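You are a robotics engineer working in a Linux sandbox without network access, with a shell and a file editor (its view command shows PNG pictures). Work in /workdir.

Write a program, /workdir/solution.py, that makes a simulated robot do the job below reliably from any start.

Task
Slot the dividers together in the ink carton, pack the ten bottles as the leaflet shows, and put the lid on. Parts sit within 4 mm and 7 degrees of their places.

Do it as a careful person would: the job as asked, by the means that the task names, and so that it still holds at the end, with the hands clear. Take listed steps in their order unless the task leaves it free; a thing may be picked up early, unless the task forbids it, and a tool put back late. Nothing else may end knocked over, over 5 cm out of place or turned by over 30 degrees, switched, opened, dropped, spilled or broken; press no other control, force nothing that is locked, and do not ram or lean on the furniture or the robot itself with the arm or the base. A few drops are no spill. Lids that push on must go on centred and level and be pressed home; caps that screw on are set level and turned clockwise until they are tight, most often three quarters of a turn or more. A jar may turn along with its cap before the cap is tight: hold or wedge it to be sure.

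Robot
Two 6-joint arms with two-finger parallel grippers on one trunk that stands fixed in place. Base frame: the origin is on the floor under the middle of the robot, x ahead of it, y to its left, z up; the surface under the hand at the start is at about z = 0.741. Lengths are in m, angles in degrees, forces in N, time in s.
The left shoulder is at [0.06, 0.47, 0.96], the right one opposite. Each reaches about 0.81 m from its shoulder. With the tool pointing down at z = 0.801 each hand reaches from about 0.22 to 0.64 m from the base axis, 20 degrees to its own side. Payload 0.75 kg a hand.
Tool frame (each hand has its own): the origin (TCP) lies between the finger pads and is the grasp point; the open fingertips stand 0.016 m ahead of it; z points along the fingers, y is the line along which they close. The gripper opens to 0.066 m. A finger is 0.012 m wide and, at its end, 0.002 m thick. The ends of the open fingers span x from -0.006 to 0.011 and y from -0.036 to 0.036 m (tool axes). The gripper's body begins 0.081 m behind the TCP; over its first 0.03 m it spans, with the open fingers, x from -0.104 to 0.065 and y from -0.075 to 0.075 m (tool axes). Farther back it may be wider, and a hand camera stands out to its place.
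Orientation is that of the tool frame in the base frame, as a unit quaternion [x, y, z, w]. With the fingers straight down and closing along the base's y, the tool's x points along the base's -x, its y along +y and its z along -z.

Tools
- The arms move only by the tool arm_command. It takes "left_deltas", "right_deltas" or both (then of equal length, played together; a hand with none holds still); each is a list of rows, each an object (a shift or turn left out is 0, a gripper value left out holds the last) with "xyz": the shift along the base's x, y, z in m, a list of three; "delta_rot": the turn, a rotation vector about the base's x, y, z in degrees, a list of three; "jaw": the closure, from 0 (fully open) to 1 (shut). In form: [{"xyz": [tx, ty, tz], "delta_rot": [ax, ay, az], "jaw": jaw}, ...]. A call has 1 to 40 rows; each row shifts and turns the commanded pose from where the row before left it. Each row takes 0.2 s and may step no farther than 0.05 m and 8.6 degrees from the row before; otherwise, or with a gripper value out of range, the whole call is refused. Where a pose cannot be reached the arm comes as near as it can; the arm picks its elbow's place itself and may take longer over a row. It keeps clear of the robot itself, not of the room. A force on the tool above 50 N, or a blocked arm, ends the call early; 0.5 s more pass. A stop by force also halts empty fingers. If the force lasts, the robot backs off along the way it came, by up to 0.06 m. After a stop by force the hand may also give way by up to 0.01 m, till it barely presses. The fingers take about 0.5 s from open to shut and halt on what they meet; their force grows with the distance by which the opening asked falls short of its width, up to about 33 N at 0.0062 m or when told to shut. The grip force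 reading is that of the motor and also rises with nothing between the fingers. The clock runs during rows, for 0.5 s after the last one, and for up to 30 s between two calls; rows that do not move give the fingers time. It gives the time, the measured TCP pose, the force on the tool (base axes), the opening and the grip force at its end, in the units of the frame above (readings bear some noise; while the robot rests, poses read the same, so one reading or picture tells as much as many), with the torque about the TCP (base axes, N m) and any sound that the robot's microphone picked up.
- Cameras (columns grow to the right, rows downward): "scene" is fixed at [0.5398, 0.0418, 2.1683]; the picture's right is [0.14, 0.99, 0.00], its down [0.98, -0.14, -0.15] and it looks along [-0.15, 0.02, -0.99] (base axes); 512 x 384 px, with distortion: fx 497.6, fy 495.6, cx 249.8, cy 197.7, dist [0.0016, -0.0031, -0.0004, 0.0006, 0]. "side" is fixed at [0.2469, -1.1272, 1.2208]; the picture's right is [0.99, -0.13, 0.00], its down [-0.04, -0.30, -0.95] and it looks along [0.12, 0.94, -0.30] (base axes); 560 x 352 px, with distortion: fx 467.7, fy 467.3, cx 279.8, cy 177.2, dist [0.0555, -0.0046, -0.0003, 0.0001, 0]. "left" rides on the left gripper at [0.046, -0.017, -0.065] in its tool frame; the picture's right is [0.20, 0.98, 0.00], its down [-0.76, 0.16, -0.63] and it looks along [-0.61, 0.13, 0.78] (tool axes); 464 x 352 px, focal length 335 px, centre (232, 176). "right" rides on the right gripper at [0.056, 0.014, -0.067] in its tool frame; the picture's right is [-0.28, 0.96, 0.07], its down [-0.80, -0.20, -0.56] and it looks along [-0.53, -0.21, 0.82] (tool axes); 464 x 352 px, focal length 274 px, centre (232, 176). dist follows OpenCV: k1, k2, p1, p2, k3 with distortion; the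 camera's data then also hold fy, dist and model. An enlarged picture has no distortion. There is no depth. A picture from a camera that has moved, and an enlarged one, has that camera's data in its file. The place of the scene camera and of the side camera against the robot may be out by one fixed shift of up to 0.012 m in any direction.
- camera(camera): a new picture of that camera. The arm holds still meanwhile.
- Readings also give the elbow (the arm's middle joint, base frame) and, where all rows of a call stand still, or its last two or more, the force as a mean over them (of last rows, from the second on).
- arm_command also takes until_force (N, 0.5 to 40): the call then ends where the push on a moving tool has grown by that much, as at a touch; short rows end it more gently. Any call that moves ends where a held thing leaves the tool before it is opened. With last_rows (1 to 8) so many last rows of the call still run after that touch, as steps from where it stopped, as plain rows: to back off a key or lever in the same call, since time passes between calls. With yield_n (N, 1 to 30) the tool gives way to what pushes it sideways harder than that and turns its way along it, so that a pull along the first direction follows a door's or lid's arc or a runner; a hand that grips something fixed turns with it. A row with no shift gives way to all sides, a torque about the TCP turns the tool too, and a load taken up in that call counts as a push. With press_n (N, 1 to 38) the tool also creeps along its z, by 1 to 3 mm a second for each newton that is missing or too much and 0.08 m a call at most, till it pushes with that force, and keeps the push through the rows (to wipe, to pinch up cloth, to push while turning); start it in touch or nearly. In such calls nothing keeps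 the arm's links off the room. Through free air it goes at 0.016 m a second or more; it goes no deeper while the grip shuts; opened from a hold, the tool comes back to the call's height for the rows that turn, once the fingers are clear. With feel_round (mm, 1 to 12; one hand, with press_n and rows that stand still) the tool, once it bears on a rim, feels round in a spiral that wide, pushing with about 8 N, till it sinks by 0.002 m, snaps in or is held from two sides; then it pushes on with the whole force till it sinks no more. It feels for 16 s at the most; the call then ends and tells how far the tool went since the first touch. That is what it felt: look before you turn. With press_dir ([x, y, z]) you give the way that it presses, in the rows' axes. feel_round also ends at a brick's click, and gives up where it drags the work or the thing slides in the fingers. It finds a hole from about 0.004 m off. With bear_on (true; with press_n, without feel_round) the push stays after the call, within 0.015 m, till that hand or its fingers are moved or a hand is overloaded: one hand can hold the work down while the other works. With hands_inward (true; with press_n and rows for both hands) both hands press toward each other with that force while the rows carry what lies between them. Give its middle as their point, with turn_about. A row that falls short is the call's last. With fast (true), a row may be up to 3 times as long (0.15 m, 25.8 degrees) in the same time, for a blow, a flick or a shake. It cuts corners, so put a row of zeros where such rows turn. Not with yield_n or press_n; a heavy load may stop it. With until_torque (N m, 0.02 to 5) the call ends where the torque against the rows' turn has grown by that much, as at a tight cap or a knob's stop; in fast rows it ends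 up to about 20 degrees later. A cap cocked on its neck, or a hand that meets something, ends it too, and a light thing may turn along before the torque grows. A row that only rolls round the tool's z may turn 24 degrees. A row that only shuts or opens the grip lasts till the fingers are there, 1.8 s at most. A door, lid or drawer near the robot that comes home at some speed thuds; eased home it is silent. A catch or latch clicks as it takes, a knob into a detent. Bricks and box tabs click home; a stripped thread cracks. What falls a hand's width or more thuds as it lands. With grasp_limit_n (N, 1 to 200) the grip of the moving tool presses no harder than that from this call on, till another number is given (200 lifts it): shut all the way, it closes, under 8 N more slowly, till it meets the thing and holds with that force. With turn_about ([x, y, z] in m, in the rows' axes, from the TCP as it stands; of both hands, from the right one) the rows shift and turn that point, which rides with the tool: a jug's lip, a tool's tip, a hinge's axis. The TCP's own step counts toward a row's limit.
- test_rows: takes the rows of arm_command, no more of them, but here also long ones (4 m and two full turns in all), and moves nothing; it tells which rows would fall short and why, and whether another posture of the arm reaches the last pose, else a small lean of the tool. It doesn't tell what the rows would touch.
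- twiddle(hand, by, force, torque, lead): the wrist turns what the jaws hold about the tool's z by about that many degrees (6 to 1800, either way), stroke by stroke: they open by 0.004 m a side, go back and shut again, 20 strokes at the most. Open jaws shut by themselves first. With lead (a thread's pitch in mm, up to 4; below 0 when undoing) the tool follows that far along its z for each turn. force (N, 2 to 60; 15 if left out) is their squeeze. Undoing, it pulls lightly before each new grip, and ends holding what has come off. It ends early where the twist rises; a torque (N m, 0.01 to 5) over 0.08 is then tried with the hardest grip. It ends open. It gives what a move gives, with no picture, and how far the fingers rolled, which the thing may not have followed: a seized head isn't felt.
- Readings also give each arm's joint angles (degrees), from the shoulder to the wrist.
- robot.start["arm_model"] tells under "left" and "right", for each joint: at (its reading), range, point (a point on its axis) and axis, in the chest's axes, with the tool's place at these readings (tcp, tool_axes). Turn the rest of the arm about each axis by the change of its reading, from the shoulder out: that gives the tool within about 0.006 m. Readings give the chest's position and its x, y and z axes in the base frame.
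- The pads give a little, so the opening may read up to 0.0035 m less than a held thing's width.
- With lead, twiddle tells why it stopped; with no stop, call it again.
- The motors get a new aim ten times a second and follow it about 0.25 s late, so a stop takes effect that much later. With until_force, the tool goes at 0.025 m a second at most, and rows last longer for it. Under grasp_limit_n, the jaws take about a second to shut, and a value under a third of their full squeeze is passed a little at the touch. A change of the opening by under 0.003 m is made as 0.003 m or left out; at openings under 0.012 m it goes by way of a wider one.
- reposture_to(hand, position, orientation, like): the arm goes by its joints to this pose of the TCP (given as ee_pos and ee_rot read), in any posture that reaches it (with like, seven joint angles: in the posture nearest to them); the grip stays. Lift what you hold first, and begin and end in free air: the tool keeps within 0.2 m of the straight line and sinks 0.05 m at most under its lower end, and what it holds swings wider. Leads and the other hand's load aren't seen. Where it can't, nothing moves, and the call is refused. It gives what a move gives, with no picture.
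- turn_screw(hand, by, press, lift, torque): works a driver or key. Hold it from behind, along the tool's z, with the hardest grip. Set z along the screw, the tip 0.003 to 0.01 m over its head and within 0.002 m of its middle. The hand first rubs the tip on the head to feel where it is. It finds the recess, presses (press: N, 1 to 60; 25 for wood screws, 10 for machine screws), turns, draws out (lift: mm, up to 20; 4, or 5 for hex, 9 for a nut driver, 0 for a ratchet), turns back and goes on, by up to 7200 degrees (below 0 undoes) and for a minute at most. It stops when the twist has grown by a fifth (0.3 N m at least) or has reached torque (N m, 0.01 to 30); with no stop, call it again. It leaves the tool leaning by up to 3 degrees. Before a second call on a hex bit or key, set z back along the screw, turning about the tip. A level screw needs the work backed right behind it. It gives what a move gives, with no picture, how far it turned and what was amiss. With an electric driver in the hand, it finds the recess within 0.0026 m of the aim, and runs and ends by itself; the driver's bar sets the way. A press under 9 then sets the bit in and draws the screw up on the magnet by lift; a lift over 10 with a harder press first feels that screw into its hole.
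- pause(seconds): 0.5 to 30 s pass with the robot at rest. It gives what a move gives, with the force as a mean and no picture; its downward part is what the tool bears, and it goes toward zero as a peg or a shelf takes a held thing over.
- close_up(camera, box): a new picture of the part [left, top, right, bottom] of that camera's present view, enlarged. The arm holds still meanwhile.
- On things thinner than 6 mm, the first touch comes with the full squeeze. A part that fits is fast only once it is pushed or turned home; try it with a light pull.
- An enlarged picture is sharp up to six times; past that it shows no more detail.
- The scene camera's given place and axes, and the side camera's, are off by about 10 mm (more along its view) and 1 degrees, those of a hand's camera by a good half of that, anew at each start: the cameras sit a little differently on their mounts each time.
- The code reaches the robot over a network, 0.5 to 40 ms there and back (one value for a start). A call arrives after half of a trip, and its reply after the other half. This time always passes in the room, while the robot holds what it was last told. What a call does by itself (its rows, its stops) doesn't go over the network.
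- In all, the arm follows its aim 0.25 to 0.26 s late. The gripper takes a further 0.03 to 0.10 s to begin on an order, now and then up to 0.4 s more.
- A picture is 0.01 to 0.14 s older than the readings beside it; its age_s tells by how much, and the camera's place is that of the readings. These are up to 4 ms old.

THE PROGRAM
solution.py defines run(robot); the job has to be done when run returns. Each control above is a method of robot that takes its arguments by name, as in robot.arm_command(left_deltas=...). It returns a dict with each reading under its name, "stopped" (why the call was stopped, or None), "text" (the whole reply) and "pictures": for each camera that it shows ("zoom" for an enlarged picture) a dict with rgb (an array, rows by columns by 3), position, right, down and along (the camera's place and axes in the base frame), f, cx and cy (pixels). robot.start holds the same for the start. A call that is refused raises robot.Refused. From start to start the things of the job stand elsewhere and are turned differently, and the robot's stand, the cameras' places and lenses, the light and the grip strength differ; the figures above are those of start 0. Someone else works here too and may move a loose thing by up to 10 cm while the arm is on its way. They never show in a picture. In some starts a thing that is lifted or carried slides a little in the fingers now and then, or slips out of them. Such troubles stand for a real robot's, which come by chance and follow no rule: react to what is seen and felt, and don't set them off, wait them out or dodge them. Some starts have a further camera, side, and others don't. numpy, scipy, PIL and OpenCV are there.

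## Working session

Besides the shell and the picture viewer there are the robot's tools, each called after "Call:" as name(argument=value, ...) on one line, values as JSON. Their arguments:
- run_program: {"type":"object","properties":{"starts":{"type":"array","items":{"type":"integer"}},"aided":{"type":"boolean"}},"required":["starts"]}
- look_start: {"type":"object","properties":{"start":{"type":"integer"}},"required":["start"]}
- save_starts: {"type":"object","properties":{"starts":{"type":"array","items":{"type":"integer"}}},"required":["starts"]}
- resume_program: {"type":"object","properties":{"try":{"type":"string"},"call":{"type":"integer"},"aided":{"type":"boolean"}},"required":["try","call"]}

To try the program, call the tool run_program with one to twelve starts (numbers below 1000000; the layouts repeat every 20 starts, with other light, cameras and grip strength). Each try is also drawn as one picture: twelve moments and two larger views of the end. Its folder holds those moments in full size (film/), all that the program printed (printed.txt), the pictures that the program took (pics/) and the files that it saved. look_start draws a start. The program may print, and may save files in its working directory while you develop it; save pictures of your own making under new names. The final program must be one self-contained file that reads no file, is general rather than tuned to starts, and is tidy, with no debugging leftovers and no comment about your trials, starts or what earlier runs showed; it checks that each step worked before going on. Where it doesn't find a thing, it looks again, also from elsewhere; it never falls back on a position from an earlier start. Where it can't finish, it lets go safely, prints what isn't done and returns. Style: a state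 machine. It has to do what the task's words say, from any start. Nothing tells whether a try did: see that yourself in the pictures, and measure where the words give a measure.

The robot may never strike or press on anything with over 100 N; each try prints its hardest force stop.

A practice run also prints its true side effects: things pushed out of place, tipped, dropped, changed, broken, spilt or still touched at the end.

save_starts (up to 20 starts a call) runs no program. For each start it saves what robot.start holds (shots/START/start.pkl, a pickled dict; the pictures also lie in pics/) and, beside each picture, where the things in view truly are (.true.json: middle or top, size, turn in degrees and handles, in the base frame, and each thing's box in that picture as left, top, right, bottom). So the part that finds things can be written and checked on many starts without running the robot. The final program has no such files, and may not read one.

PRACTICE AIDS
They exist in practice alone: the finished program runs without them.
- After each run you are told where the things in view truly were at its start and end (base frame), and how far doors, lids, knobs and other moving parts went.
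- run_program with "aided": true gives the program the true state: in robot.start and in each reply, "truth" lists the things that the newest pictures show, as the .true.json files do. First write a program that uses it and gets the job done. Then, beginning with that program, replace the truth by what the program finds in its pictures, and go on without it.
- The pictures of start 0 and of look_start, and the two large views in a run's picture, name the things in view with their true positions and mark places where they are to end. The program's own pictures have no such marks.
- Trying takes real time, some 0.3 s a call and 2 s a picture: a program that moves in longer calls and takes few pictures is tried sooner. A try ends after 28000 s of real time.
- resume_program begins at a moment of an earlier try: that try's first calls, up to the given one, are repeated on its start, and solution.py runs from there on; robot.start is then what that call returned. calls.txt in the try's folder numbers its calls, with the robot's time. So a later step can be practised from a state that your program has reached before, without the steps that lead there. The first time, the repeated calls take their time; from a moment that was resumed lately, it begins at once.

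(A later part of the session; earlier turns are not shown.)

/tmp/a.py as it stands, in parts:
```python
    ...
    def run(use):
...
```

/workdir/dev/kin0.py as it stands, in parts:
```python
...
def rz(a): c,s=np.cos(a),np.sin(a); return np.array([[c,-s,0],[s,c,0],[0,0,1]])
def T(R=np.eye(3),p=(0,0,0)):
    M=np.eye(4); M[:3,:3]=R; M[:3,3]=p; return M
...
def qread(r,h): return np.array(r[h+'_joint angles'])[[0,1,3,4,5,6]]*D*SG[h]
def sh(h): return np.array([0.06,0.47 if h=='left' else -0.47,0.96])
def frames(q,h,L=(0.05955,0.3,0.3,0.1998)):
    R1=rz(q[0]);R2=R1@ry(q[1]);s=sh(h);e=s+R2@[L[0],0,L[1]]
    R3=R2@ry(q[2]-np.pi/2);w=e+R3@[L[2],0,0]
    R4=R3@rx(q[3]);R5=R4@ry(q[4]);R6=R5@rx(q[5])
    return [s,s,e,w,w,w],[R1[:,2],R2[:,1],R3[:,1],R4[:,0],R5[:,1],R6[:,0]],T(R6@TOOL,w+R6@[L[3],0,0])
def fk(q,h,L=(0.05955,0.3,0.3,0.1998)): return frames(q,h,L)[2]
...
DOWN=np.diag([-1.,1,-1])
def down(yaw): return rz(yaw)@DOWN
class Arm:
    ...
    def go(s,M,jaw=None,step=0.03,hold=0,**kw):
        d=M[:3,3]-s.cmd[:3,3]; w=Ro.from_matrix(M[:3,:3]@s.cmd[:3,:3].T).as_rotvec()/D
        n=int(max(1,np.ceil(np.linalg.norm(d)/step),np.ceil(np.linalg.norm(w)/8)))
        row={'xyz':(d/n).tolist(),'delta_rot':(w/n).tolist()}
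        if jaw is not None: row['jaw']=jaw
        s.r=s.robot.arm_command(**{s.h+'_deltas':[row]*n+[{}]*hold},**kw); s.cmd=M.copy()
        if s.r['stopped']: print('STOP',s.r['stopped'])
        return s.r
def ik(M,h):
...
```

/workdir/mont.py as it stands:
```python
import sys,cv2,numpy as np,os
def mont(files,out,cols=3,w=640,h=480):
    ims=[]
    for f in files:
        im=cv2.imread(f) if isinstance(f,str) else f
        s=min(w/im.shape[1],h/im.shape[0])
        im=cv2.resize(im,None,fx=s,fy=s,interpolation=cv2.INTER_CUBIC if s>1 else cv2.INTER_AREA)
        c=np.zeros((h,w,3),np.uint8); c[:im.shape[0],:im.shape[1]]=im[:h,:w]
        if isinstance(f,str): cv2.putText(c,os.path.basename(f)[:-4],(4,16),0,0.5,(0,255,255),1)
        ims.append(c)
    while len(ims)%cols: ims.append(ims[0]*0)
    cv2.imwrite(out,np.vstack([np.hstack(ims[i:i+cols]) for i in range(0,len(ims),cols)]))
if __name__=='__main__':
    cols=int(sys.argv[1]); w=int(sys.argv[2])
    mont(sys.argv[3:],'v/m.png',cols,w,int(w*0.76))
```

View /workdir/v/m.png

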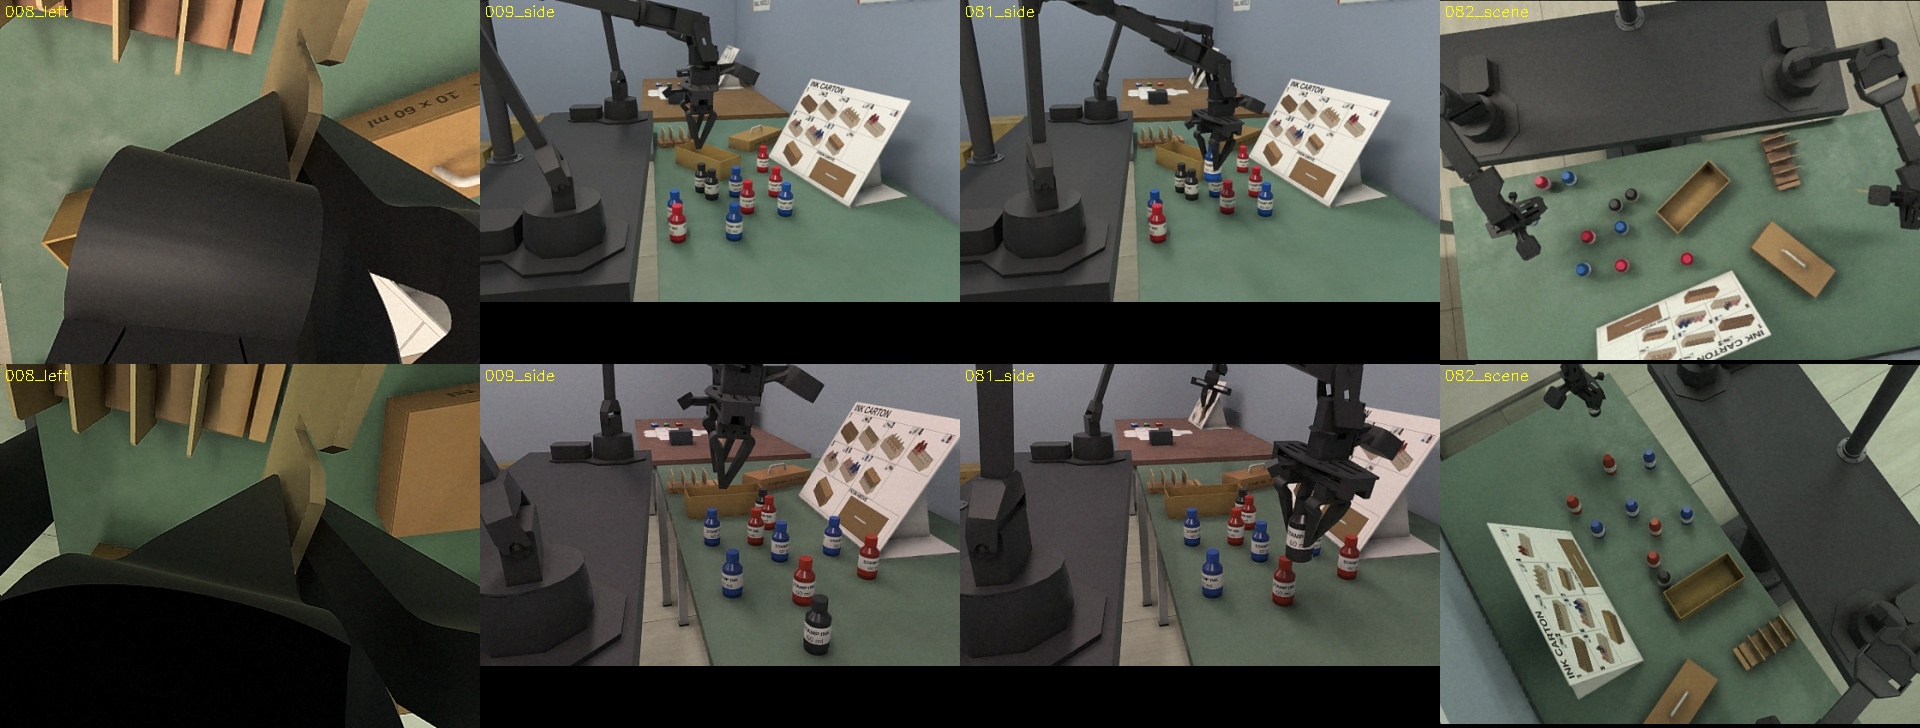

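```bash
cd /workdir && head -n -6 /tmp/a.py > /tmp/b.py && cat >> /tmp/b.py <<'E'
    r=run(b)
    if h=='left':
        o=np.argsort(LV[:,6])
        for i in list(o[:5])+[36,39]: print(i,(Q[i]/D).round(0),(LV[i,5:]*1000).round(0),r[i].round(1))
    if 'start0' in fn:
        for k in range(3): print('e',' '.join('%.0f'%(1000*(c[k,3]-P[k,3])) for (rr,c),P in zip(log,Pm)))
        for k in range(3): print('w',' '.join('%.0f'%(Ro.from_matrix(c[:3,:3]@P[:3,:3].T).as_rotvec()[k]/D) for (rr,c),P in zip(log,Pm)))
        for i in range(45):
            x=[l for l in log[i][0]['text'].split('\n') if not l.startswith(('left_','right_','chest','time')) and 'allow' not in l]
            if x: print(i,x, [k for k in log[i][0] if not k.startswith(('left_','right_'))])
E
python3 /tmp/b.py | grep -v -e rms -e lag | cut -c1-400
```

```text
40 [ -0.  21.  87.  13.  99. 137.] [-43. -88.] [-0.4  0.5 -0.6  0.3 -0.1]
43 [-40.  36.  60.  15. 104. 109.] [-48. -69.] [ 0.2 -0.2  0.1 -0.1  0.4]
36 [-21.  61.  14.   3. 123. 117.] [ -8. -60.] [-17.8 -10.9  -0.3  -1.4  -0. ]
33 [  1.  30.  64. -14. 103.  80.] [ 48. -54.] [ 0.9 -0.3 -0.1 -0.  -0.2]
21 [ -1.  16.  76.  -4. 103.  73.] [ 15. -54.] [ 0.7 -0.1  0.4  0.6  0.5]
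36 [-21.  61.  14.   3. 123. 117.] [ -8. -60.] [-17.8 -10.9  -0.3  -1.4  -0. ]
39 [ 24.  49.  25. -17. 111.  77.] [ 51. -16.] [ -3.8 -13.5   0.8  -1.4   0.4]
e 1 -3 1 -1 -0 1 0 0 0 3 -1 -2 1 -2 -2 -3 2 2 -2 2 3 0 -0 -1 -0 3 4 -1 -0 0 1 29 -105 -103 -103 -100 -99 -101 -99 -101 -101 -101 -103 -100 -97
e -2 2 -5 0 1 -5 2 -5 -1 -1 -3 3 1 -1 -3 3 -6 -2 -1 -2 -1 -3 -2 -4 -0 -0 -2 -2 -1 -4 -4 133 -50 -51 -53 -50 -154 -151 -146 -146 -148 -150 -147 -150 -146
e -4 -3 -2 3 -6 -3 -1 0 1 -4 -1 8 -3 -2 2 8 -1 0 2 1 -3 -3 3 1 4 -1 -1 3 -1 -2 -1 -12 31 28 28 28 26 27 26 25 31 21 28 23 23
w -1 0 0 -0 1 0 0 0 1 1 1 -1 0 1 -0 -0 -0 -1 0 0 1 1 -0 0 -0 -0 1 -1 1 -0 -1 5 -32 21 10 -25 9 -46 -24 -5 27 -21 -10 -7 -16
w 0 -0 -0 -1 -0 -1 0 -1 -2 -0 -1 -1 0 -2 -1 -1 0 0 -2 -1 -1 -1 -0 0 -1 0 -1 -1 -1 1 -2 -1 1 3 26 -31 -16 2 0 11 -26 7 2 -40 -7
w 0 -0 -0 0 0 -0 0 -1 -0 -0 0 0 0 0 -0 1 -0 0 0 0 0 -1 -0 -0 0 0 -0 0 0 -0 -1 -72 111 114 112 109 103 94 102 104 98 103 104 97 103
31 ['left hand out of reach, approached as far as the arm can: row 13 (row 13: joint 6 at its end (1 is at the shoulder); short by 0.016 m and 8.0 degrees)'] ['stopped', 'text', 'time', 'left hand out of reach, approached as far as the arm can', "left joints allow a turn about the tool's z of", 'chest position', 'chest axes', 'truth']
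32 ['left hand out of reach, approached as far as the arm can: row 1 (row 1: joint 6 at its end (1 is at the shoulder); short by 0.007 m and 7.0 degrees)'] ['stopped', 'text', 'time', 'left hand out of reach, approached as far as the arm can', "left joints allow a turn about the tool's z of", 'chest position', 'chest axes', 'truth']
36 ['left hand out of reach, approached as far as the arm can: row 7 (row 7: the arm is stretched; short by 0.027 m and 4.0 degrees)'] ['stopped', 'text', 'time', 'left hand out of reach, approached as far as the arm can', "left joints allow a turn about the tool's z of", 'chest position', 'chest axes', 'truth']
e 3 -1 1 -1 -2 2 1 -1 -0 -2 -1 3 -3 -1 2 -0 1 3 0 1 1 -0 0 -75 135 -43 -40 -39 -20 -19 -21 -16 -17 -19 -15 -17 -15 -18 -17 -20 -19 -19 -19 -15 -20
e -2 2 3 3 1 4 3 -2 2 -0 -0 0 -4 -1 2 0 3 4 2 0 3 -1 3 46 -175 -45 -45 -42 -76 -72 -76 -75 48 42 46 43 41 44 42 40 42 40 42 40 41
e -5 -4 -5 -2 -3 -4 -3 -0 -1 -2 -4 -3 1 5 -4 0 -2 -2 -3 4 -2 4 -3 -23 35 12 3 2 10 8 15 4 5 8 5 2 6 4 16 11 4 2 12 5 3
w -1 -1 1 -0 -1 0 0 1 -0 -1 1 -0 -1 -0 -0 -0 -0 -0 0 -0 -1 -0 0 -2 -11 -10 79 -30 -72 -22 25 27 1 -33 -22 63 -18 53 39 23 25 48 -66 -61 -5
w -1 -2 -1 -2 -0 -2 -1 -1 -0 -2 -2 -1 -1 -2 -1 -2 0 0 -1 -2 -1 -2 0 20 4 5 78 3 -40 -87 -68 -22 -51 -82 -92 -59 -74 -45 -22 -61 3 -67 -39 -58 -77
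w 1 -0 0 0 -1 0 -0 -0 0 0 -0 -1 -0 -0 -0 -1 0 -0 0 -0 -0 -0 -0 -70 -126 -178 -139 -175 141 138 148 161 157 140 135 141 146 150 158 151 163 143 145 141 146
23 ['right hand out of reach, approached as far as the arm can: row 14 (row 14: joint 6 at its end (1 is at the shoulder); short by 0.004 m and 3.0 degrees)'] ['stopped', 'text', 'time', 'right hand out of reach, approached as far as the arm can', "right joints allow a turn about the tool's z of", 'chest position', 'chest axes', 'truth']
24 ['right hand out of reach, approached as far as the arm can: row 1 (row 1: joint 6 at its end (1 is at the shoulder); short by 0.029 m and 6.0 degrees)'] ['stopped', 'text', 'time', 'right hand out of reach, approached as far as the arm can', "right joints allow a turn about the tool's z of", 'chest position', 'chest axes', 'truth']
25 ['right hand out of reach, approached as far as the arm can: row 1 (row 1: joint 6 at its end (1 is at the shoulder); short by 0.032 m and 7.0 degrees)'] ['stopped', 'text', 'time', 'right hand out of reach, approached as far as the arm can', "right joints allow a turn about the tool's z of", 'chest position', 'chest axes', 'truth']
28 ['right hand out of reach, approached as far as the arm can: row 19 (row 19: joint 6 at its end (1 is at the shoulder); short by 0.007 m and 4.0 degrees)'] ['stopped', 'text', 'time', 'right hand out of reach, approached as far as the arm can', "right joints allow a turn about the tool's z of", 'chest position', 'chest axes', 'truth']
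32 ['right hand out of reach, approached as far as the arm can: row 9 (row 9: joint 6 at its end (1 is at the shoulder); short by 0.039 m and 1.0 degrees)'] ['stopped', 'text', 'time', 'right hand out of reach, approached as far as the arm can', "right joints allow a turn about the tool's z of", 'chest position', 'chest axes', 'truth']
40 [  0.  20.  88.  14.  99. 138.] [-44. -88.] [ 0.1 -0.  -0.5  0.5 -0.2]
43 [-40.  35.  63.  14. 103. 108.] [-48. -69.] [-0.6 -0.7  0.4 -0.3 -0.5]
36 [-22.  58.  17.   3. 121. 117.] [ -8. -58.] [-0.2  0.4 -0.2  0.  -0.3]
33 [  1.  30.  63. -15. 104.  80.] [ 49. -56.] [-0.1 -0.2  0.1  0.1  0.1]
21 [ -1.  16.  76.  -4. 104.  73.] [ 15. -55.] [ 0.   0.1  0.4 -0.4 -0.1]
36 [-22.  58.  17.   3. 121. 117.] [ -8. -58.] [-0.2  0.4 -0.2  0.  -0.3]
39 [ 25.  48.  26. -16. 111.  77.] [ 51. -16.] [ 0.5  0.3  0.3 -0.3 -0.3]
40 [ -0.  21.  88.  13.  98. 138.] [-43. -88.] [-0.1 -0.2 -0.1 -0.3  0.2]
43 [-40.  35.  63.  14. 103. 108.] [-47. -69.] [-0.1 -0.3 -0.7  0.2 -0.4]
36 [-22.  60.  16.   3. 122. 118.] [ -8. -61.] [ 5.4 -6.4  1.3 -0.8  0. ]
21 [ -1.  16.  76.  -4. 103.  73.] [ 15. -55.] [-0.2  0.5 -0.1  0.   0.1]
33 [  1.  30.  64. -14. 102.  81.] [ 48. -54.] [ 0.2  0.1 -0.4  0.3 -0.4]
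36 [-22.  60.  16.   3. 122. 118.] [ -8. -61.] [ 5.4 -6.4  1.3 -0.8  0. ]
39 [ 25.  48.  27. -16. 110.  78.] [ 52. -18.] [ 0.8  0.   0.5 -0.1 -0.1]
40 [ -0.  20.  88.  13.  98. 138.] [-42. -89.] [-0.1 -0.2 -0.1 -0.1  0.3]
43 [-40.  36.  61.  14. 104. 108.] [-47. -70.] [ 0.5 -0.2 -0.1  0.4  0.3]
36 [-22.  59.  17.   2. 121. 117.] [ -7. -56.] [-0.1  0.3  0.   0.2 -0.4]
21 [ -1.  16.  77.  -4. 103.  73.] [ 15. -54.] [-0.2  0.5 -0.2  0.2 -0.2]
33 [  1.  30.  64. -15. 103.  80.] [ 49. -54.] [ 0.3  0.2  0.2 -0.4  0.4]
36 [-22.  59.  17.   2. 121. 117.] [ -7. -56.] [-0.1  0.3  0.   0.2 -0.4]
39 [ 24.  46.  30. -17. 109.  78.] [ 52. -16.] [ 0.1 -0.4 -0.1  0.5 -0.5]
```

```bash
cd /workdir && cat > solution.py <<'E'
import sys,pickle; sys.path.insert(0,'/workdir/dev')
from kin0 import *
def qm(r,h):
    M=fk(qread(r,h),h); M[:3,3]=r[h+'_ee_pos']; return ik(M,h)
def run(robot):
    A=Arm(robot,'left'); B=Arm(robot,'right'); h='left'; log=[]
    B.go(T(down(0),[0.3,-0.40,1.0]))
    for p in ([0.40,0.02,0.87],[0.3,0.35,0.87]):
        M=T(down(-0.9),p); q0=ik(M,h)
        r=A.go(M,hold=2); log.append((q0,qm(r,h),r['left_force']))
        for k in list(range(1,16))+list(range(14,-16,-1))+list(range(-14,12)):
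            q=q0+k*D*np.array([0.05,0.1,-0.1,0.1,0.1,0.1])
            r=A.go(fk(q,h)); log.append((q,qm(r,h),r['left_force']))
        for k in (-30,30,0,-15):
            q=q0+k*D*np.array([0.05,0.1,-0.1,0.1,0.1,0.1])
            for i in range(3):
                r=A.go(fk(q,h)); log.append((q,qm(r,h),r['left_force']))
    pickle.dump(log,open('log.pkl','wb'))
E
python3 -c "import matplotlib; print(matplotlib.__version__)"
```

```text
Traceback (most recent call last):
  File "<string>", line 1, in <module>
    import matplotlib; print(matplotlib.__version__)
    ^^^^^^^^^^^^^^^^^
ModuleNotFoundError: No module named 'matplotlib'
```

Call:
run_program(starts=[47,22])

```text
start 47: the program ran to its end; ended at 129 s after 169 calls; force stops 0; side effects: none; picture: runs/007_start47/film.png
truly, at the start (base frame, m): ink carton middle [0.384, 0.141, 0.779], turned -176.0 degrees; long divider middle [0.392, 0.364, 0.784], turned 95.0 degrees; short divider middle [0.253, 0.353, 0.784], turned -85.0 degrees; short divider middle [0.288, 0.356, 0.784], turned 95.0 degrees; short divider middle [0.323, 0.359, 0.784], turned 95.0 degrees; short divider middle [0.358, 0.361, 0.784], turned 95.0 degrees; ink bottle middle [0.601, -0.27, 0.79], turned 102.0 degrees; ink bottle middle [0.472, 0.0, 0.79], turned -147.0 degrees; ink bottle middle [0.472, 0.065, 0.79], turned -117.0 degrees; ink bottle middle [0.321, -0.075, 0.79], turned 113.0 degrees; ink bottle middle [0.453, -0.174, 0.79], turned -71.0 degrees; ink bottle middle [0.42, -0.086, 0.79], turned -148.0 degrees; ink bottle middle [0.448, -0.339, 0.79], turned -113.0 degrees; ink bottle middle [0.426, -0.46, 0.79], turned -124.0 degrees; ink bottle middle [0.33, -0.295, 0.79], turned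 -139.0 degrees; ink bottle middle [0.573, -0.164, 0.79], turned -62.0 degrees
truly, at the end (base frame, m): ink carton middle [0.384, 0.141, 0.779], turned -176.0 degrees; long divider middle [0.392, 0.364, 0.784], turned 95.0 degrees; short divider middle [0.253, 0.353, 0.784], turned -85.0 degrees; short divider middle [0.288, 0.356, 0.784], turned 95.0 degrees; short divider middle [0.323, 0.359, 0.784], turned 95.0 degrees; short divider middle [0.358, 0.361, 0.784], turned 95.0 degrees; ink bottle middle [0.601, -0.27, 0.79], turned 102.0 degrees; ink bottle middle [0.472, 0.0, 0.79], turned -147.0 degrees; ink bottle middle [0.472, 0.065, 0.79], turned -117.0 degrees; ink bottle middle [0.321, -0.075, 0.79], turned 113.0 degrees; ink bottle middle [0.453, -0.174, 0.79], turned -71.0 degrees; ink bottle middle [0.42, -0.086, 0.79], turned -148.0 degrees; ink bottle middle [0.448, -0.339, 0.79], turned -113.0 degrees; ink bottle middle [0.426, -0.46, 0.79], turned -124.0 degrees; ink bottle middle [0.33, -0.295, 0.79], turned -139.0 degrees; ink bottle middle [0.573, -0.164, 0.79], turned -62.0 degrees

start 22: the program ran to its end; ended at 129 s after 169 calls; force stops 0; side effects: none; picture: runs/007_start22/film.png
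truly, at the start (base frame, m): ink carton middle [0.409, 0.069, 0.774], turned -111.0 degrees; long divider middle [0.37, 0.396, 0.779], turned 113.0 degrees; short divider middle [0.238, 0.34, 0.779], turned 112.0 degrees; short divider middle [0.271, 0.354, 0.779], turned 113.0 degrees; short divider middle [0.304, 0.368, 0.779], turned 113.0 degrees; short divider middle [0.337, 0.382, 0.779], turned 113.0 degrees; ink bottle middle [0.412, -0.17, 0.785], turned -10.0 degrees; ink bottle middle [0.475, -0.305, 0.785], turned -176.0 degrees; ink bottle middle [0.267, -0.402, 0.785], turned 58.0 degrees; ink bottle middle [0.252, -0.115, 0.785], turned -37.0 degrees; ink bottle middle [0.249, 0.149, 0.785], turned 111.0 degrees; ink bottle middle [0.349, -0.146, 0.785], turned 51.0 degrees; ink bottle middle [0.494, -0.051, 0.785], turned 115.0 degrees; ink bottle middle [0.3, 0.047, 0.785], turned 96.0 degrees; ink bottle middle [0.291, -0.258, 0.785], turned 119.0 degrees; ink bottle middle [0.221, 0.032, 0.785], turned -168.0 degrees
truly, at the end (base frame, m): ink carton middle [0.409, 0.069, 0.774], turned -111.0 degrees; long divider middle [0.37, 0.396, 0.779], turned 113.0 degrees; short divider middle [0.238, 0.34, 0.779], turned 112.0 degrees; short divider middle [0.271, 0.354, 0.779], turned 113.0 degrees; short divider middle [0.304, 0.368, 0.779], turned 113.0 degrees; short divider middle [0.337, 0.382, 0.779], turned 113.0 degrees; ink bottle middle [0.412, -0.17, 0.785], turned -10.0 degrees; ink bottle middle [0.475, -0.305, 0.785], turned -176.0 degrees; ink bottle middle [0.267, -0.402, 0.785], turned 58.0 degrees; ink bottle middle [0.252, -0.115, 0.785], turned -37.0 degrees; ink bottle middle [0.249, 0.149, 0.785], turned 111.0 degrees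; ink bottle middle [0.349, -0.146, 0.785], turned 51.0 degrees; ink bottle middle [0.494, -0.051, 0.785], turned 115.0 degrees; ink bottle middle [0.3, 0.047, 0.785], turned 96.0 degrees; ink bottle middle [0.291, -0.258, 0.785], turned 119.0 degrees; ink bottle middle [0.221, 0.032, 0.785], turned -168.0 degrees
```

```bash
cd /workdir && cat > /tmp/a.py <<'E'
import pickle,glob,numpy as np,cv2
im=np.full((4*240,6*310,3),255,np.uint8); row=0
for fn in sorted(glob.glob('/workdir/runs/007*/log.pkl')):
    log=pickle.load(open(fn,'rb')); n=len(log)//2
    for part in (log[:n],log[n:]):
        C=np.degrees([l[0] for l in part]); M=np.degrees([l[1] for l in part]); M=M-C[0]; C=C-C[0]
        for j in range(6):
            sc=70 if j==0 else 35
            for X,col in ((C,(200,200,200)),(M,(0,0,255)),(C-M,(255,0,0))):
                pts=np.c_[j*310+5+np.arange(n)*3.6,row*240+120-X[:,j]*sc]
                cv2.polylines(im,[(pts*16).astype(np.int32)],False,col,1,cv2.LINE_AA,4)
        E=C-M; print('fwd',E[63:72].mean(0).round(2),E[63:72].std(0).round(2),'back',E[38:46].mean(0).round(2),E[38:46].std(0).round(2))
        row+=1
cv2.imwrite('/workdir/v/m.png',im)
E
python3 /tmp/a.py
```

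```text
fwd [-0.11  0.4  -1.62  0.97  0.59 -0.24] [0.05 0.27 0.14 0.15 0.1  0.16] back [-0.41 -2.05 -0.18  0.62 -0.25 -0.57] [0.05 0.1  0.12 0.1  0.16 0.21]
fwd [-0.55  1.43 -0.79  1.52 -0.74 -1.43] [0.1  0.12 0.14 0.15 0.15 0.27] back [-0.57 -0.21  0.5   1.13 -1.62 -1.38] [0.06 0.11 0.1  0.16 0.12 0.15]
fwd [-0.3   0.59 -1.34  1.14  0.4  -0.27] [0.04 0.29 0.2  0.13 0.18 0.12] back [-0.46 -1.49 -0.63  0.85 -0.1  -0.73] [0.06 0.2  0.23 0.13 0.22 0.15]
fwd [-0.97  1.62 -0.32  1.78 -1.38 -1.87] [0.07 0.09 0.12 0.13 0.1  0.11] back [-0.89  0.06  0.49  1.46 -1.9  -1.91] [0.08 0.11 0.09 0.18 0.09 0.24]
```

View /workdir/v/m.png

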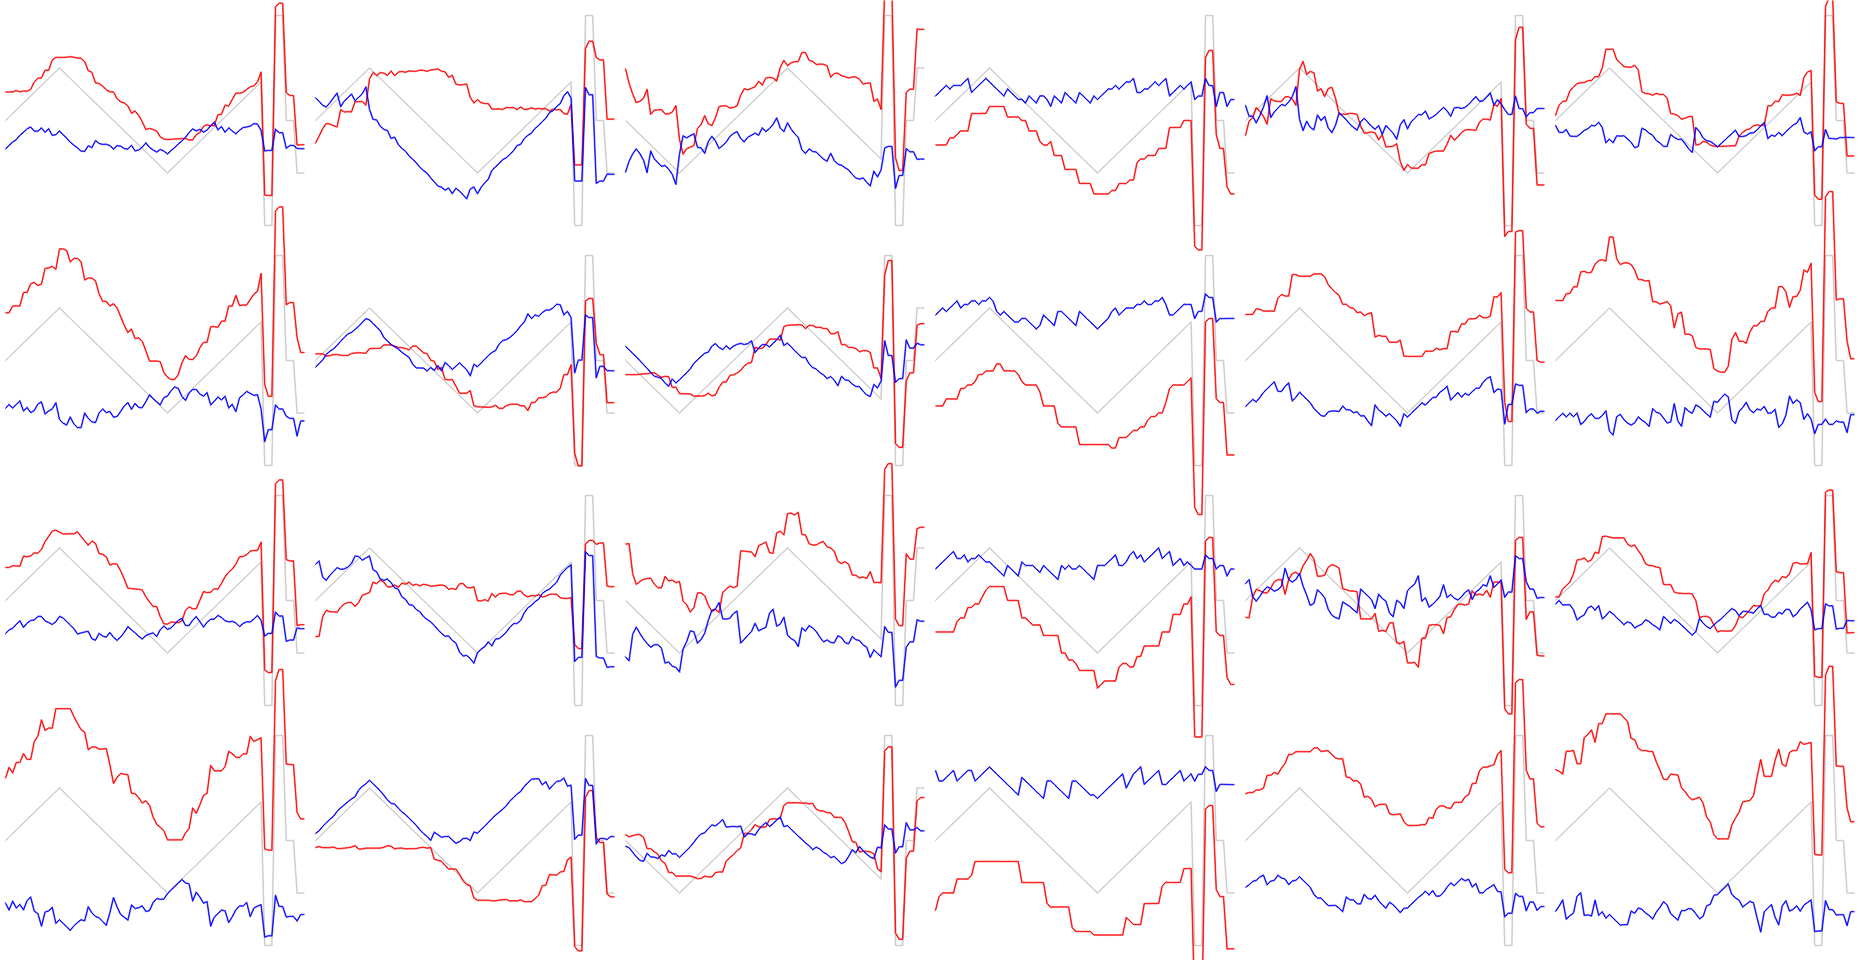

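```bash
cd /workdir && cat > dev/arm1.py <<'E'
from kin0 import *
SLACK=np.array([0.2,1.6,0.8,0.3,0.5,0.3])*D
def rv(R): return Ro.from_matrix(R).as_rotvec()
def rot(v): return Ro.from_rotvec(v).as_matrix()
inv=np.linalg.inv
class Arm:
    def __init__(s,robot,h,off,base,brot):
        s.robot=robot;s.h=h;s.r=robot.start
        s.off=np.array(off)*D; Rb=rot(np.r_[brot,0]*D); s.B=T(Rb,sh(h)-Rb@sh(h)+np.array(base)*1e-3)
        s.cmd=T(DOWN,robot.start[h+'_ee_pos']); s.side=np.zeros(6); s.aim=ik(s.cmd,h); s.goal=s.pose(); s.n=0
    def q(s):
        M=fk(qread(s.r,s.h),s.h); M[:3,3]=s.r[s.h+'_ee_pos']; return ik(M,s.h)
    def pose(s): return s.B@fk(s.q()+s.off,s.h)
    def solve(s,M): return ik(inv(s.B)@M,s.h)-s.off
    def send(s,qs,jaw=None,hold=0,**kw):
        rows=[]
        for q in qs:
            dq=q-s.aim; s.side=np.where(np.abs(dq)>0.03*D,np.sign(dq),s.side); s.aim=q
            M=fk(q+s.side*SLACK*0.45,s.h)
            rows.append({'xyz':(M[:3,3]-s.cmd[:3,3]).tolist(),'delta_rot':(rv(M[:3,:3]@s.cmd[:3,:3].T)/D).tolist()}); s.cmd=M
        if jaw is not None: rows[0]['jaw']=jaw
        rows+=[{}]*hold
        for i in range(0,len(rows),40):
            s.r=s.robot.arm_command(**{s.h+'_deltas':rows[i:i+40]},**kw); s.n+=1
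            x=[l for l in s.r['text'].split('\n') if not l.startswith(('left_','right_','chest','time')) and 'allow' not in l]
            if x: print(x)
        return s.r
    def line(s,M,step=0.03,**kw):
        A=s.goal; d=M[:3,3]-A[:3,3]; w=rv(M[:3,:3]@A[:3,:3].T)
        n=int(max(1,np.ceil(np.linalg.norm(d)/step),np.ceil(np.linalg.norm(w)/D/6.5)))
        bias=s.aim-s.solve(A); s.goal=M
        return s.send([s.solve(T(rot(w*k/n)@A[:3,:3],A[:3,3]+d*k/n))+bias for k in range(1,n+1)],**kw)
    def jaw(s,j,**kw): return s.send([s.aim],jaw=j,hold=2,**kw)
    def err(s,tip):
        P=s.pose(); t=np.r_[tip,1]
        return np.r_[(s.goal@t-P@t)[:3],rv(s.goal[:3,:3]@P[:3,:3].T)]
    def settle(s,tip=(0,0,0),tol=(0.7,0.7,2,0.7,0.7,0.5),n=10,log=None):
        tol=np.array(tol)*[1e-3,1e-3,1e-3,D,D,D]
        for i in range(n):
            e=s.err(tip)
            if log: print('  ',s.h,i,(e/[1e-3,1e-3,1e-3,D,D,D]).round(1),file=log)
            if np.all(np.abs(e)<tol): return True
            P,A,M=frames(s.q(),s.h); p=(M@np.r_[tip,1])[:3]
            J=np.array([np.r_[np.cross(a,p-o),a] for o,a in zip(P,A)]).T/tol[:,None]
            lam=np.diag(1/(np.array([1.5,0.5,1,1.5,1.5,2])*D)**2)
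            dq=np.linalg.solve(J.T@J+lam,J.T@(e/tol))
            s.send([s.aim+dq*0.8])
        return False
def up(M,d): N=M.copy(); N[2,3]+=d; return N
E
cat > solution.py <<'E'
import sys,pickle; sys.path.insert(0,'/workdir/dev')
from arm1 import *
def zoom(robot,cam,p,size):
    c=robot.start['pictures'][cam]; d=np.array(p)-c['position']; z=d@c['along']
    u=c['cx']+c['f']*(d@c['right'])/z; v=c['cy']+c['f']*(d@c['down'])/z; w=size*c['f']/z/2
    robot.close_up(camera=cam,box=[int(u-w),int(v-w*.7),int(u+w),int(v+w*.7)])
def run(robot):
    log=open('log.txt','w')
    L=Arm(robot,'left',[-0.49,-0.3,0.03,1.6,-1.14,-1.32],[-3.58,-1.65,0.31],[0.18,0.31])
    R=Arm(robot,'right',[-1.05,-0.51,-0.41,3.65,3.38,-2.4],[9.78,-3.99,-1.49],[0.35,0.59])
    def things(n): return [t for t in L.r['truth'] if t['name']==n]
    def P(t,near):
        y=(t['yaw']-near+90)%180-90+near; return T(rz(y*D),t['centre'])
    def rel(tag,n,r=None):
        c=P(things('ink carton')[0],40)
        for t in things(n):
            p=(inv(c)@np.r_[t['centre'],1])[:3]*1000
            if abs(p[0])<120 and abs(p[1])<50: print(tag,n,p.round(1),t['yaw'],t['tilt'],things('ink carton')[0]['centre'],file=log)
    R.line(T(down(0),[0.3,-0.30,1.0]))
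    t=things('ink carton')[0]; C=P(t,0); G=T(DOWN,[0,0.0435,0.031+0.0])
    L.line(up(C@G,0.06),jaw=0.6); L.line(up(C@G,0.025)); L.settle(log=log); L.line(C@G,step=0.01); L.settle(log=log)
    print(L.jaw(1,grasp_limit_n=12)['left_finger_gap'])
    L.line(up(C@G,0.02),step=0.01); print(things('ink carton'))
    C=T(rz(40*D),[0.33,0.06,C[2,3]])
    L.line(up(C@G,0.02)); L.line(C@G,step=0.005); L.settle(log=log); L.jaw(0.6); L.line(up(C@G,0.12)); print(things('ink carton'))
    robot.camera(camera='scene')
    for k in range(5):
        name='short divider' if k else 'long divider'
        t=max([t for t in things(name) if t['centre'][1]>0.25],key=lambda t:t['centre'][0])
        G=T(DOWN,[0,0,0.026]); M=P(t,-85 if k else 95)@G
        L.line(up(M,0.10),jaw=0.7); L.line(up(M,0.025)); L.settle(log=log); L.line(M,step=0.01); L.settle(log=log)
        print(L.jaw(1,grasp_limit_n=200)['left_finger_gap'])
        L.line(up(M,0.10),step=0.015)
        C=P(things('ink carton')[0],40)
        O=C@(T(rz(-90*D),[[0,0.0635,-0.0635,0.0212,-0.0212][k],0,-0.0005]) if k else T(np.eye(3),[0,0,-0.0005]))
        M=O@G; tip=(0,0,0.054)
        L.line(up(M,0.10)); L.line(up(M,0.066),step=0.01); L.settle(tip,log=log); rel('hover',name)
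        zoom(robot,'side',M[:3,3]+[0,0,0.02],0.2)
        for dz in (0.048,0.034,0.02,0.006):
            L.line(up(M,dz),step=0.005); L.settle(tip,log=log,n=4); rel('dz%g'%dz,name)
        L.line(up(M,-0.001),step=0.003); print(L.err(tip)*1000,file=log); rel('down',name)
        L.jaw(0.8); rel('open',name); L.line(up(M,0.10),step=0.01); rel('up',name)
        zoom(robot,'side',M[:3,3],0.2)
    L.line(T(down(0),[0.3,0.4,1.0])); rel('end','long divider')
    zoom(robot,'scene',C[:3,3],0.27)
E
```

```text
(no output)
```

Call:
run_program(starts=[47], aided=true)

```text
start 47: the program crashed; ended at 112 s after 99 calls; force stops 13, the hardest at 308 N; side effects: ic long is still touched; ic short is still touched; picture: runs/008_start47/film.png
truly, at the start (base frame, m): ink carton middle [0.384, 0.141, 0.779], turned -176.0 degrees; long divider middle [0.392, 0.364, 0.784], turned 95.0 degrees; short divider middle [0.253, 0.353, 0.784], turned -85.0 degrees; short divider middle [0.288, 0.356, 0.784], turned 95.0 degrees; short divider middle [0.323, 0.359, 0.784], turned 95.0 degrees; short divider middle [0.358, 0.361, 0.784], turned 95.0 degrees; ink bottle middle [0.601, -0.27, 0.79], turned 102.0 degrees; ink bottle middle [0.472, 0.0, 0.79], turned -147.0 degrees; ink bottle middle [0.472, 0.065, 0.79], turned -117.0 degrees; ink bottle middle [0.321, -0.075, 0.79], turned 113.0 degrees; ink bottle middle [0.453, -0.174, 0.79], turned -71.0 degrees; ink bottle middle [0.42, -0.086, 0.79], turned -148.0 degrees; ink bottle middle [0.448, -0.339, 0.79], turned -113.0 degrees; ink bottle middle [0.426, -0.46, 0.79], turned -124.0 degrees; ink bottle middle [0.33, -0.295, 0.79], turned -139.0 degrees; ink bottle middle [0.573, -0.164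, 0.79], turned -62.0 degrees
truly, at the end (base frame, m): ink carton middle [0.314, 0.121, 0.779], turned -149.0 degrees; long divider middle [0.236, 0.365, 0.855], turned 6.0 degrees; short divider middle [0.25, 0.355, 0.784], turned -86.0 degrees; short divider middle [0.285, 0.357, 0.784], turned 94.0 degrees; short divider middle [0.32, 0.355, 0.784], turned 94.0 degrees; short divider middle [0.3, 0.374, 0.864], turned 96.0 degrees; ink bottle middle [0.601, -0.27, 0.79], turned 102.0 degrees; ink bottle middle [0.472, 0.0, 0.79], turned -147.0 degrees; ink bottle middle [0.472, 0.065, 0.79], turned -117.0 degrees; ink bottle middle [0.321, -0.075, 0.79], turned 113.0 degrees; ink bottle middle [0.453, -0.174, 0.79], turned -71.0 degrees; ink bottle middle [0.42, -0.086, 0.79], turned -148.0 degrees; ink bottle middle [0.448, -0.339, 0.79], turned -113.0 degrees; ink bottle middle [0.426, -0.46, 0.79], turned -124.0 degrees; ink bottle middle [0.33, -0.295, 0.79], turned -139.0 degrees; ink bottle middle [0.573, -0.164, 0.79], turned -62.0 degrees
8 N', 'stopped in row 1 (left hand): the force on the tool passed its limit at 61 N (the readings are from after the stop); the commanded pose is now the measured one']
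['stops so far: 8, the hardest at 308 N', 'stopped in row 1 (left hand): the force on the tool passed its limit at 60 N (the readings are from after the stop); the commanded pose is now the measured one']
['stops so far: 9, the hardest at 308 N', 'stopped in row 1 (left hand): the force on the tool passed its limit at 58 N (the readings are from after the stop); the commanded pose is now the measured one']
['stops so far: 10, the hardest at 308 N', 'stopped in row 1 (left hand): the force on the tool passed its limit at 60 N (the readings are from after the stop); the commanded pose is now the measured one']
['stops so far: 11, the hardest at 308 N', 'stopped in row 1 (left hand): the force on the tool passed its limit at 54 N (the readings are from after the stop); the commanded pose is now the measured one']
['stops so far: 11, the hardest at 308 N']
['stops so far: 12, the hardest at 308 N', 'stopped in row 1 (left hand): the force on the tool passed its limit at 58 N (the readings are from after the stop); the commanded pose is now the measured one']
['stops so far: 13, the hardest at 308 N', 'stopped in row 1 (left hand): the force on the tool passed its limit at 58 N (the readings are from after the stop); the commanded pose is now the measured one']
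Traceback (most recent call last):
  File "solution.py", line 31, in run
    L.line(up(M,0.10),jaw=0.7); L.line(up(M,0.025)); L.settle(log=log); L.line(M,step=0.01); L.settle(log=log)
                                                                                             ~~~~~~~~^^^^^^^^^
  File "/workdir/dev/arm1.py", line 47, in settle
    s.send([s.aim+dq*0.8])
    ~~~~~~^^^^^^^^^^^^^^^^
  File "/workdir/dev/arm1.py", line 24, in send
    s.r=s.robot.arm_command(**{s.h+'_deltas':rows[i:i+40]},**kw); s.n+=1
        ~~~~~~~~~~~~~~~~~~~^^^^^^^^^^^^^^^^^^^^^^^^^^^^^^^^^^^^^
Refused: row 1 steps farther than a row can; nothing moved
```

```bash
cd /workdir && head -90 runs/008*/log.txt; tail -5 runs/008*/log.txt; python3 mont.py 4 480 runs/008*/pics/*zoom.png
```

```text
   left 0 [ 4.4 -2.8 -2.   0.2  0.   0.3]
   left 1 [ 1.1 -0.5 -0.6  0.3  0.4 -0.1]
   left 2 [-0.3  0.4 -0.5  0.2  0.3 -0.1]
   left 0 [-1.  -1.4 -1.7  0.4  0.6 -0.1]
   left 1 [ 0.1 -0.4  0.3  0.3  0.5 -0. ]
   left 0 [ 1.2  1.1 -0.5  0.1  0.4 -0.1]
   left 1 [-0.1  0.8 -0.3 -0.1  0.3  0.1]
   left 2 [-0.2  0.6 -0.3 -0.   0.2  0.1]
   left 0 [-0.1 -1.6 -2.9 -0.3 -0.2 -0.4]
   left 1 [-0.1 -0.1 -0.2 -0.1  0.2 -0.2]
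   left 0 [ 0.5  0.8  0.2 -0.2  0.   0.1]
   left 1 [ 0.6  0.7  1.5 -0.2  0.   0.3]
   left 0 [-1.6  1.9  5.  -0.   0.   0.4]
   left 1 [-0.4  1.   3.2 -0.4 -0.3  0.1]
   left 2 [-0.1 -0.8  3.4 -0.7 -0.4 -0.3]
   left 3 [ 0.4 -1.4  4.  -0.8 -0.5  0. ]
   left 4 [ 0.9  0.1  2.7 -0.8 -0.5  0.1]
   left 5 [-0.3  0.6  0.7 -0.4 -0.2  0. ]
hover long divider [ 0.8 -0.6 66. ] 39.0 0 [0.33, 0.06, 0.779]
   left 0 [-0.4  1.4 -8.   0.5  0.1 -0.3]
   left 1 [ 0.2 -0.2 -2.1  0.5  0.3  0.1]
   left 2 [-1.6  0.3 -0.3  0.3  0.4  0.1]
   left 3 [ 0.7 -0.4 -0.7 -0.1 -0.1 -0.3]
dz0.048 long divider [-0.1  1.4 49. ] 39.0 0 [0.331, 0.06, 0.779]
   left 0 [ 1.9 -1.3  0.2 -0.1 -0.2 -0.2]
   left 1 [ 0.4  0.5 -0.5  0.1  0.1  0.2]
dz0.034 long divider [-0.8  0.6 35. ] 38.0 0 [0.331, 0.06, 0.779]
   left 0 [ 0.3 -0.6 -0.6  0.1  0.2  0.2]
dz0.02 long divider [-0.1  1.4 21. ] 38.0 0 [0.331, 0.06, 0.779]
   left 0 [-0.1 -0.3  0.1  0.1  0.2  0.1]
dz0.006 long divider [0.6 0.8 7. ] 38.0 0 [0.331, 0.06, 0.779]
[-0.04642696 -0.61637211 -1.42542897  1.75741566  3.28446226  3.88336484]
down long divider [-0.1  1.4  1. ] 38.0 0 [0.331, 0.06, 0.779]
open long divider [0.5 2.2 1. ] 38.0 1 [0.331, 0.06, 0.779]
up long divider [-0.1  1.4  1. ] 38.0 1 [0.331, 0.06, 0.779]
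   left 0 [ 1.1  0.6 -6.1  0.7 -0.3  0.1]
   left 1 [ 1.   0.9 -2.   0.3 -0.4  0.1]
   left 2 [-0.2  0.  -0.7  0.1  0.1  0.3]
   left 0 [-0.7 -0.1 -1.1  0.2  0.4  0.3]
   left 1 [ 0.4 -1.   0.2  0.4  0.  -0.1]
   left 2 [ 1.8 -0.7  0.8  0.  -0.2 -0.2]
   left 3 [-0.7  0.4 -0.5  0.1  0.1 -0. ]
   left 4 [ 1.2 -0.5  0.9 -0.  -0.1  0.2]
   left 5 [-0.5  0.4 -0.3  0.1  0.   0.1]
   left 0 [-3.   3.4  5.8  0.6  0.8 -0.3]
   left 1 [-0.3  0.5  3.4 -0.2  0.  -0.3]
   left 2 [ 0.5  0.   3.3 -0.3 -0.2 -0.3]
   left 3 [ 0.7 -0.4  3.3 -0.3 -0.3  0.3]
   left 4 [ 0.4 -0.8  2.  -0.5 -0.4  0.1]
   left 5 [-0.5  0.8  1.2  0.  -0.4 -0.2]
   left 6 [ 0.1 -2.   1.6 -0.7 -0.3 -0.2]
   left 7 [ 0.7 -0.3  0.8 -0.4 -0.4  0.1]
hover short divider [63.1  1.7 63. ] 128.0 1 [0.331, 0.06, 0.779]
   left 0 [-0.4  2.8 -8.6  0.7  0.4  0.2]
   left 1 [ 0.  -0.4 -2.8  0.3  0.1 -0. ]
   left 2 [-0.4 -1.  -0.1  0.1  0.   0. ]
   left 3 [-1.4  1.7  0.2  0.2  0.4  0.1]
dz0.048 short divider [61.7  0.4 46. ] 129.0 0 [0.331, 0.061, 0.779]
   left 0 [ 1.9 -1.1 -0.1  0.2 -0.2 -0. ]
   left 1 [-0.7 -0.4  0.4  0.2  0.2  0.2]
dz0.034 short divider [63.9 -0.1 32. ] 128.0 0 [0.331, 0.061, 0.779]
   left 0 [-1.2 -0.5 -0.3  0.1  0.3 -0.3]
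   left 1 [-0.2 -0.3  0.   0.1  0.1  0.1]
dz0.02 short divider [63.3  0.2 18. ] 128.0 0 [0.331, 0.061, 0.779]
   left 0 [ -2.7   3.  -10.    1.    0.9   0.2]
   left 1 [-2.7  3.  -9.8  1.   0.9  0.2]
   left 2 [-2.9  3.3 -9.2  1.1  0.9 -0.1]
   left 3 [-3.3  3.4 -8.9  1.2  1.1 -0. ]
dz0.006 short divider [63.3  0.2 13. ] 128.0 2 [0.333, 0.058, 0.779]
[ -3.60646245   3.57163074 -15.81242762  22.92292839  23.39211197
  -1.38660744]
down short divider [63.3  0.2 13. ] 128.0 2 [0.333, 0.058, 0.779]
open short divider [64.  -0.4 10. ] 128.0 0 [0.333, 0.057, 0.779]
up short divider [64.1 -2.9 61. ] 129.0 5 [0.322, 0.069, 0.779]
   left 0 [  5.3  -3.3 -46.1  -0.1  -1.6  -0.2]
   left 1 [  3.5  -3.4 -47.1   0.5   0.2  -0.6]
   left 2 [  3.4  -2.9 -46.5   1.6   2.1  -1. ]
   left 3 [  3.5  -2.6 -46.6   2.2   3.6  -0.6]
   left 4 [  4.4  -2.8 -46.4   3.    5.   -0.7]
   left 5 [  7.7  -3.6 -47.1   3.7   6.   -0.3]
   left 6 [  7.6  -3.6 -48.9   3.9   6.2  -0.2]
   left 7 [  8.   -4.2 -49.6   4.7   7.3  -0.1]
   left 8 [  8.1  -4.7 -49.9   5.2   8.1   0. ]
   left 9 [  8.1  -4.6 -49.3   5.6   8.9   0.2]
   left 0 [ 13.8 -12.2 -80.1   7.3  12.7  -1.8]
   left 1 [ 20.4 -15.1 -81.4   8.1  13.4  -2.8]
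   left 2 [ 23.2 -19.7 -82.7  10.2  15.5  -3.7]
   left 8 [  8.1  -4.7 -49.9   5.2   8.1   0. ]
   left 9 [  8.1  -4.6 -49.3   5.6   8.9   0.2]
   left 0 [ 13.8 -12.2 -80.1   7.3  12.7  -1.8]
   left 1 [ 20.4 -15.1 -81.4   8.1  13.4  -2.8]
   left 2 [ 23.2 -19.7 -82.7  10.2  15.5  -3.7]
```

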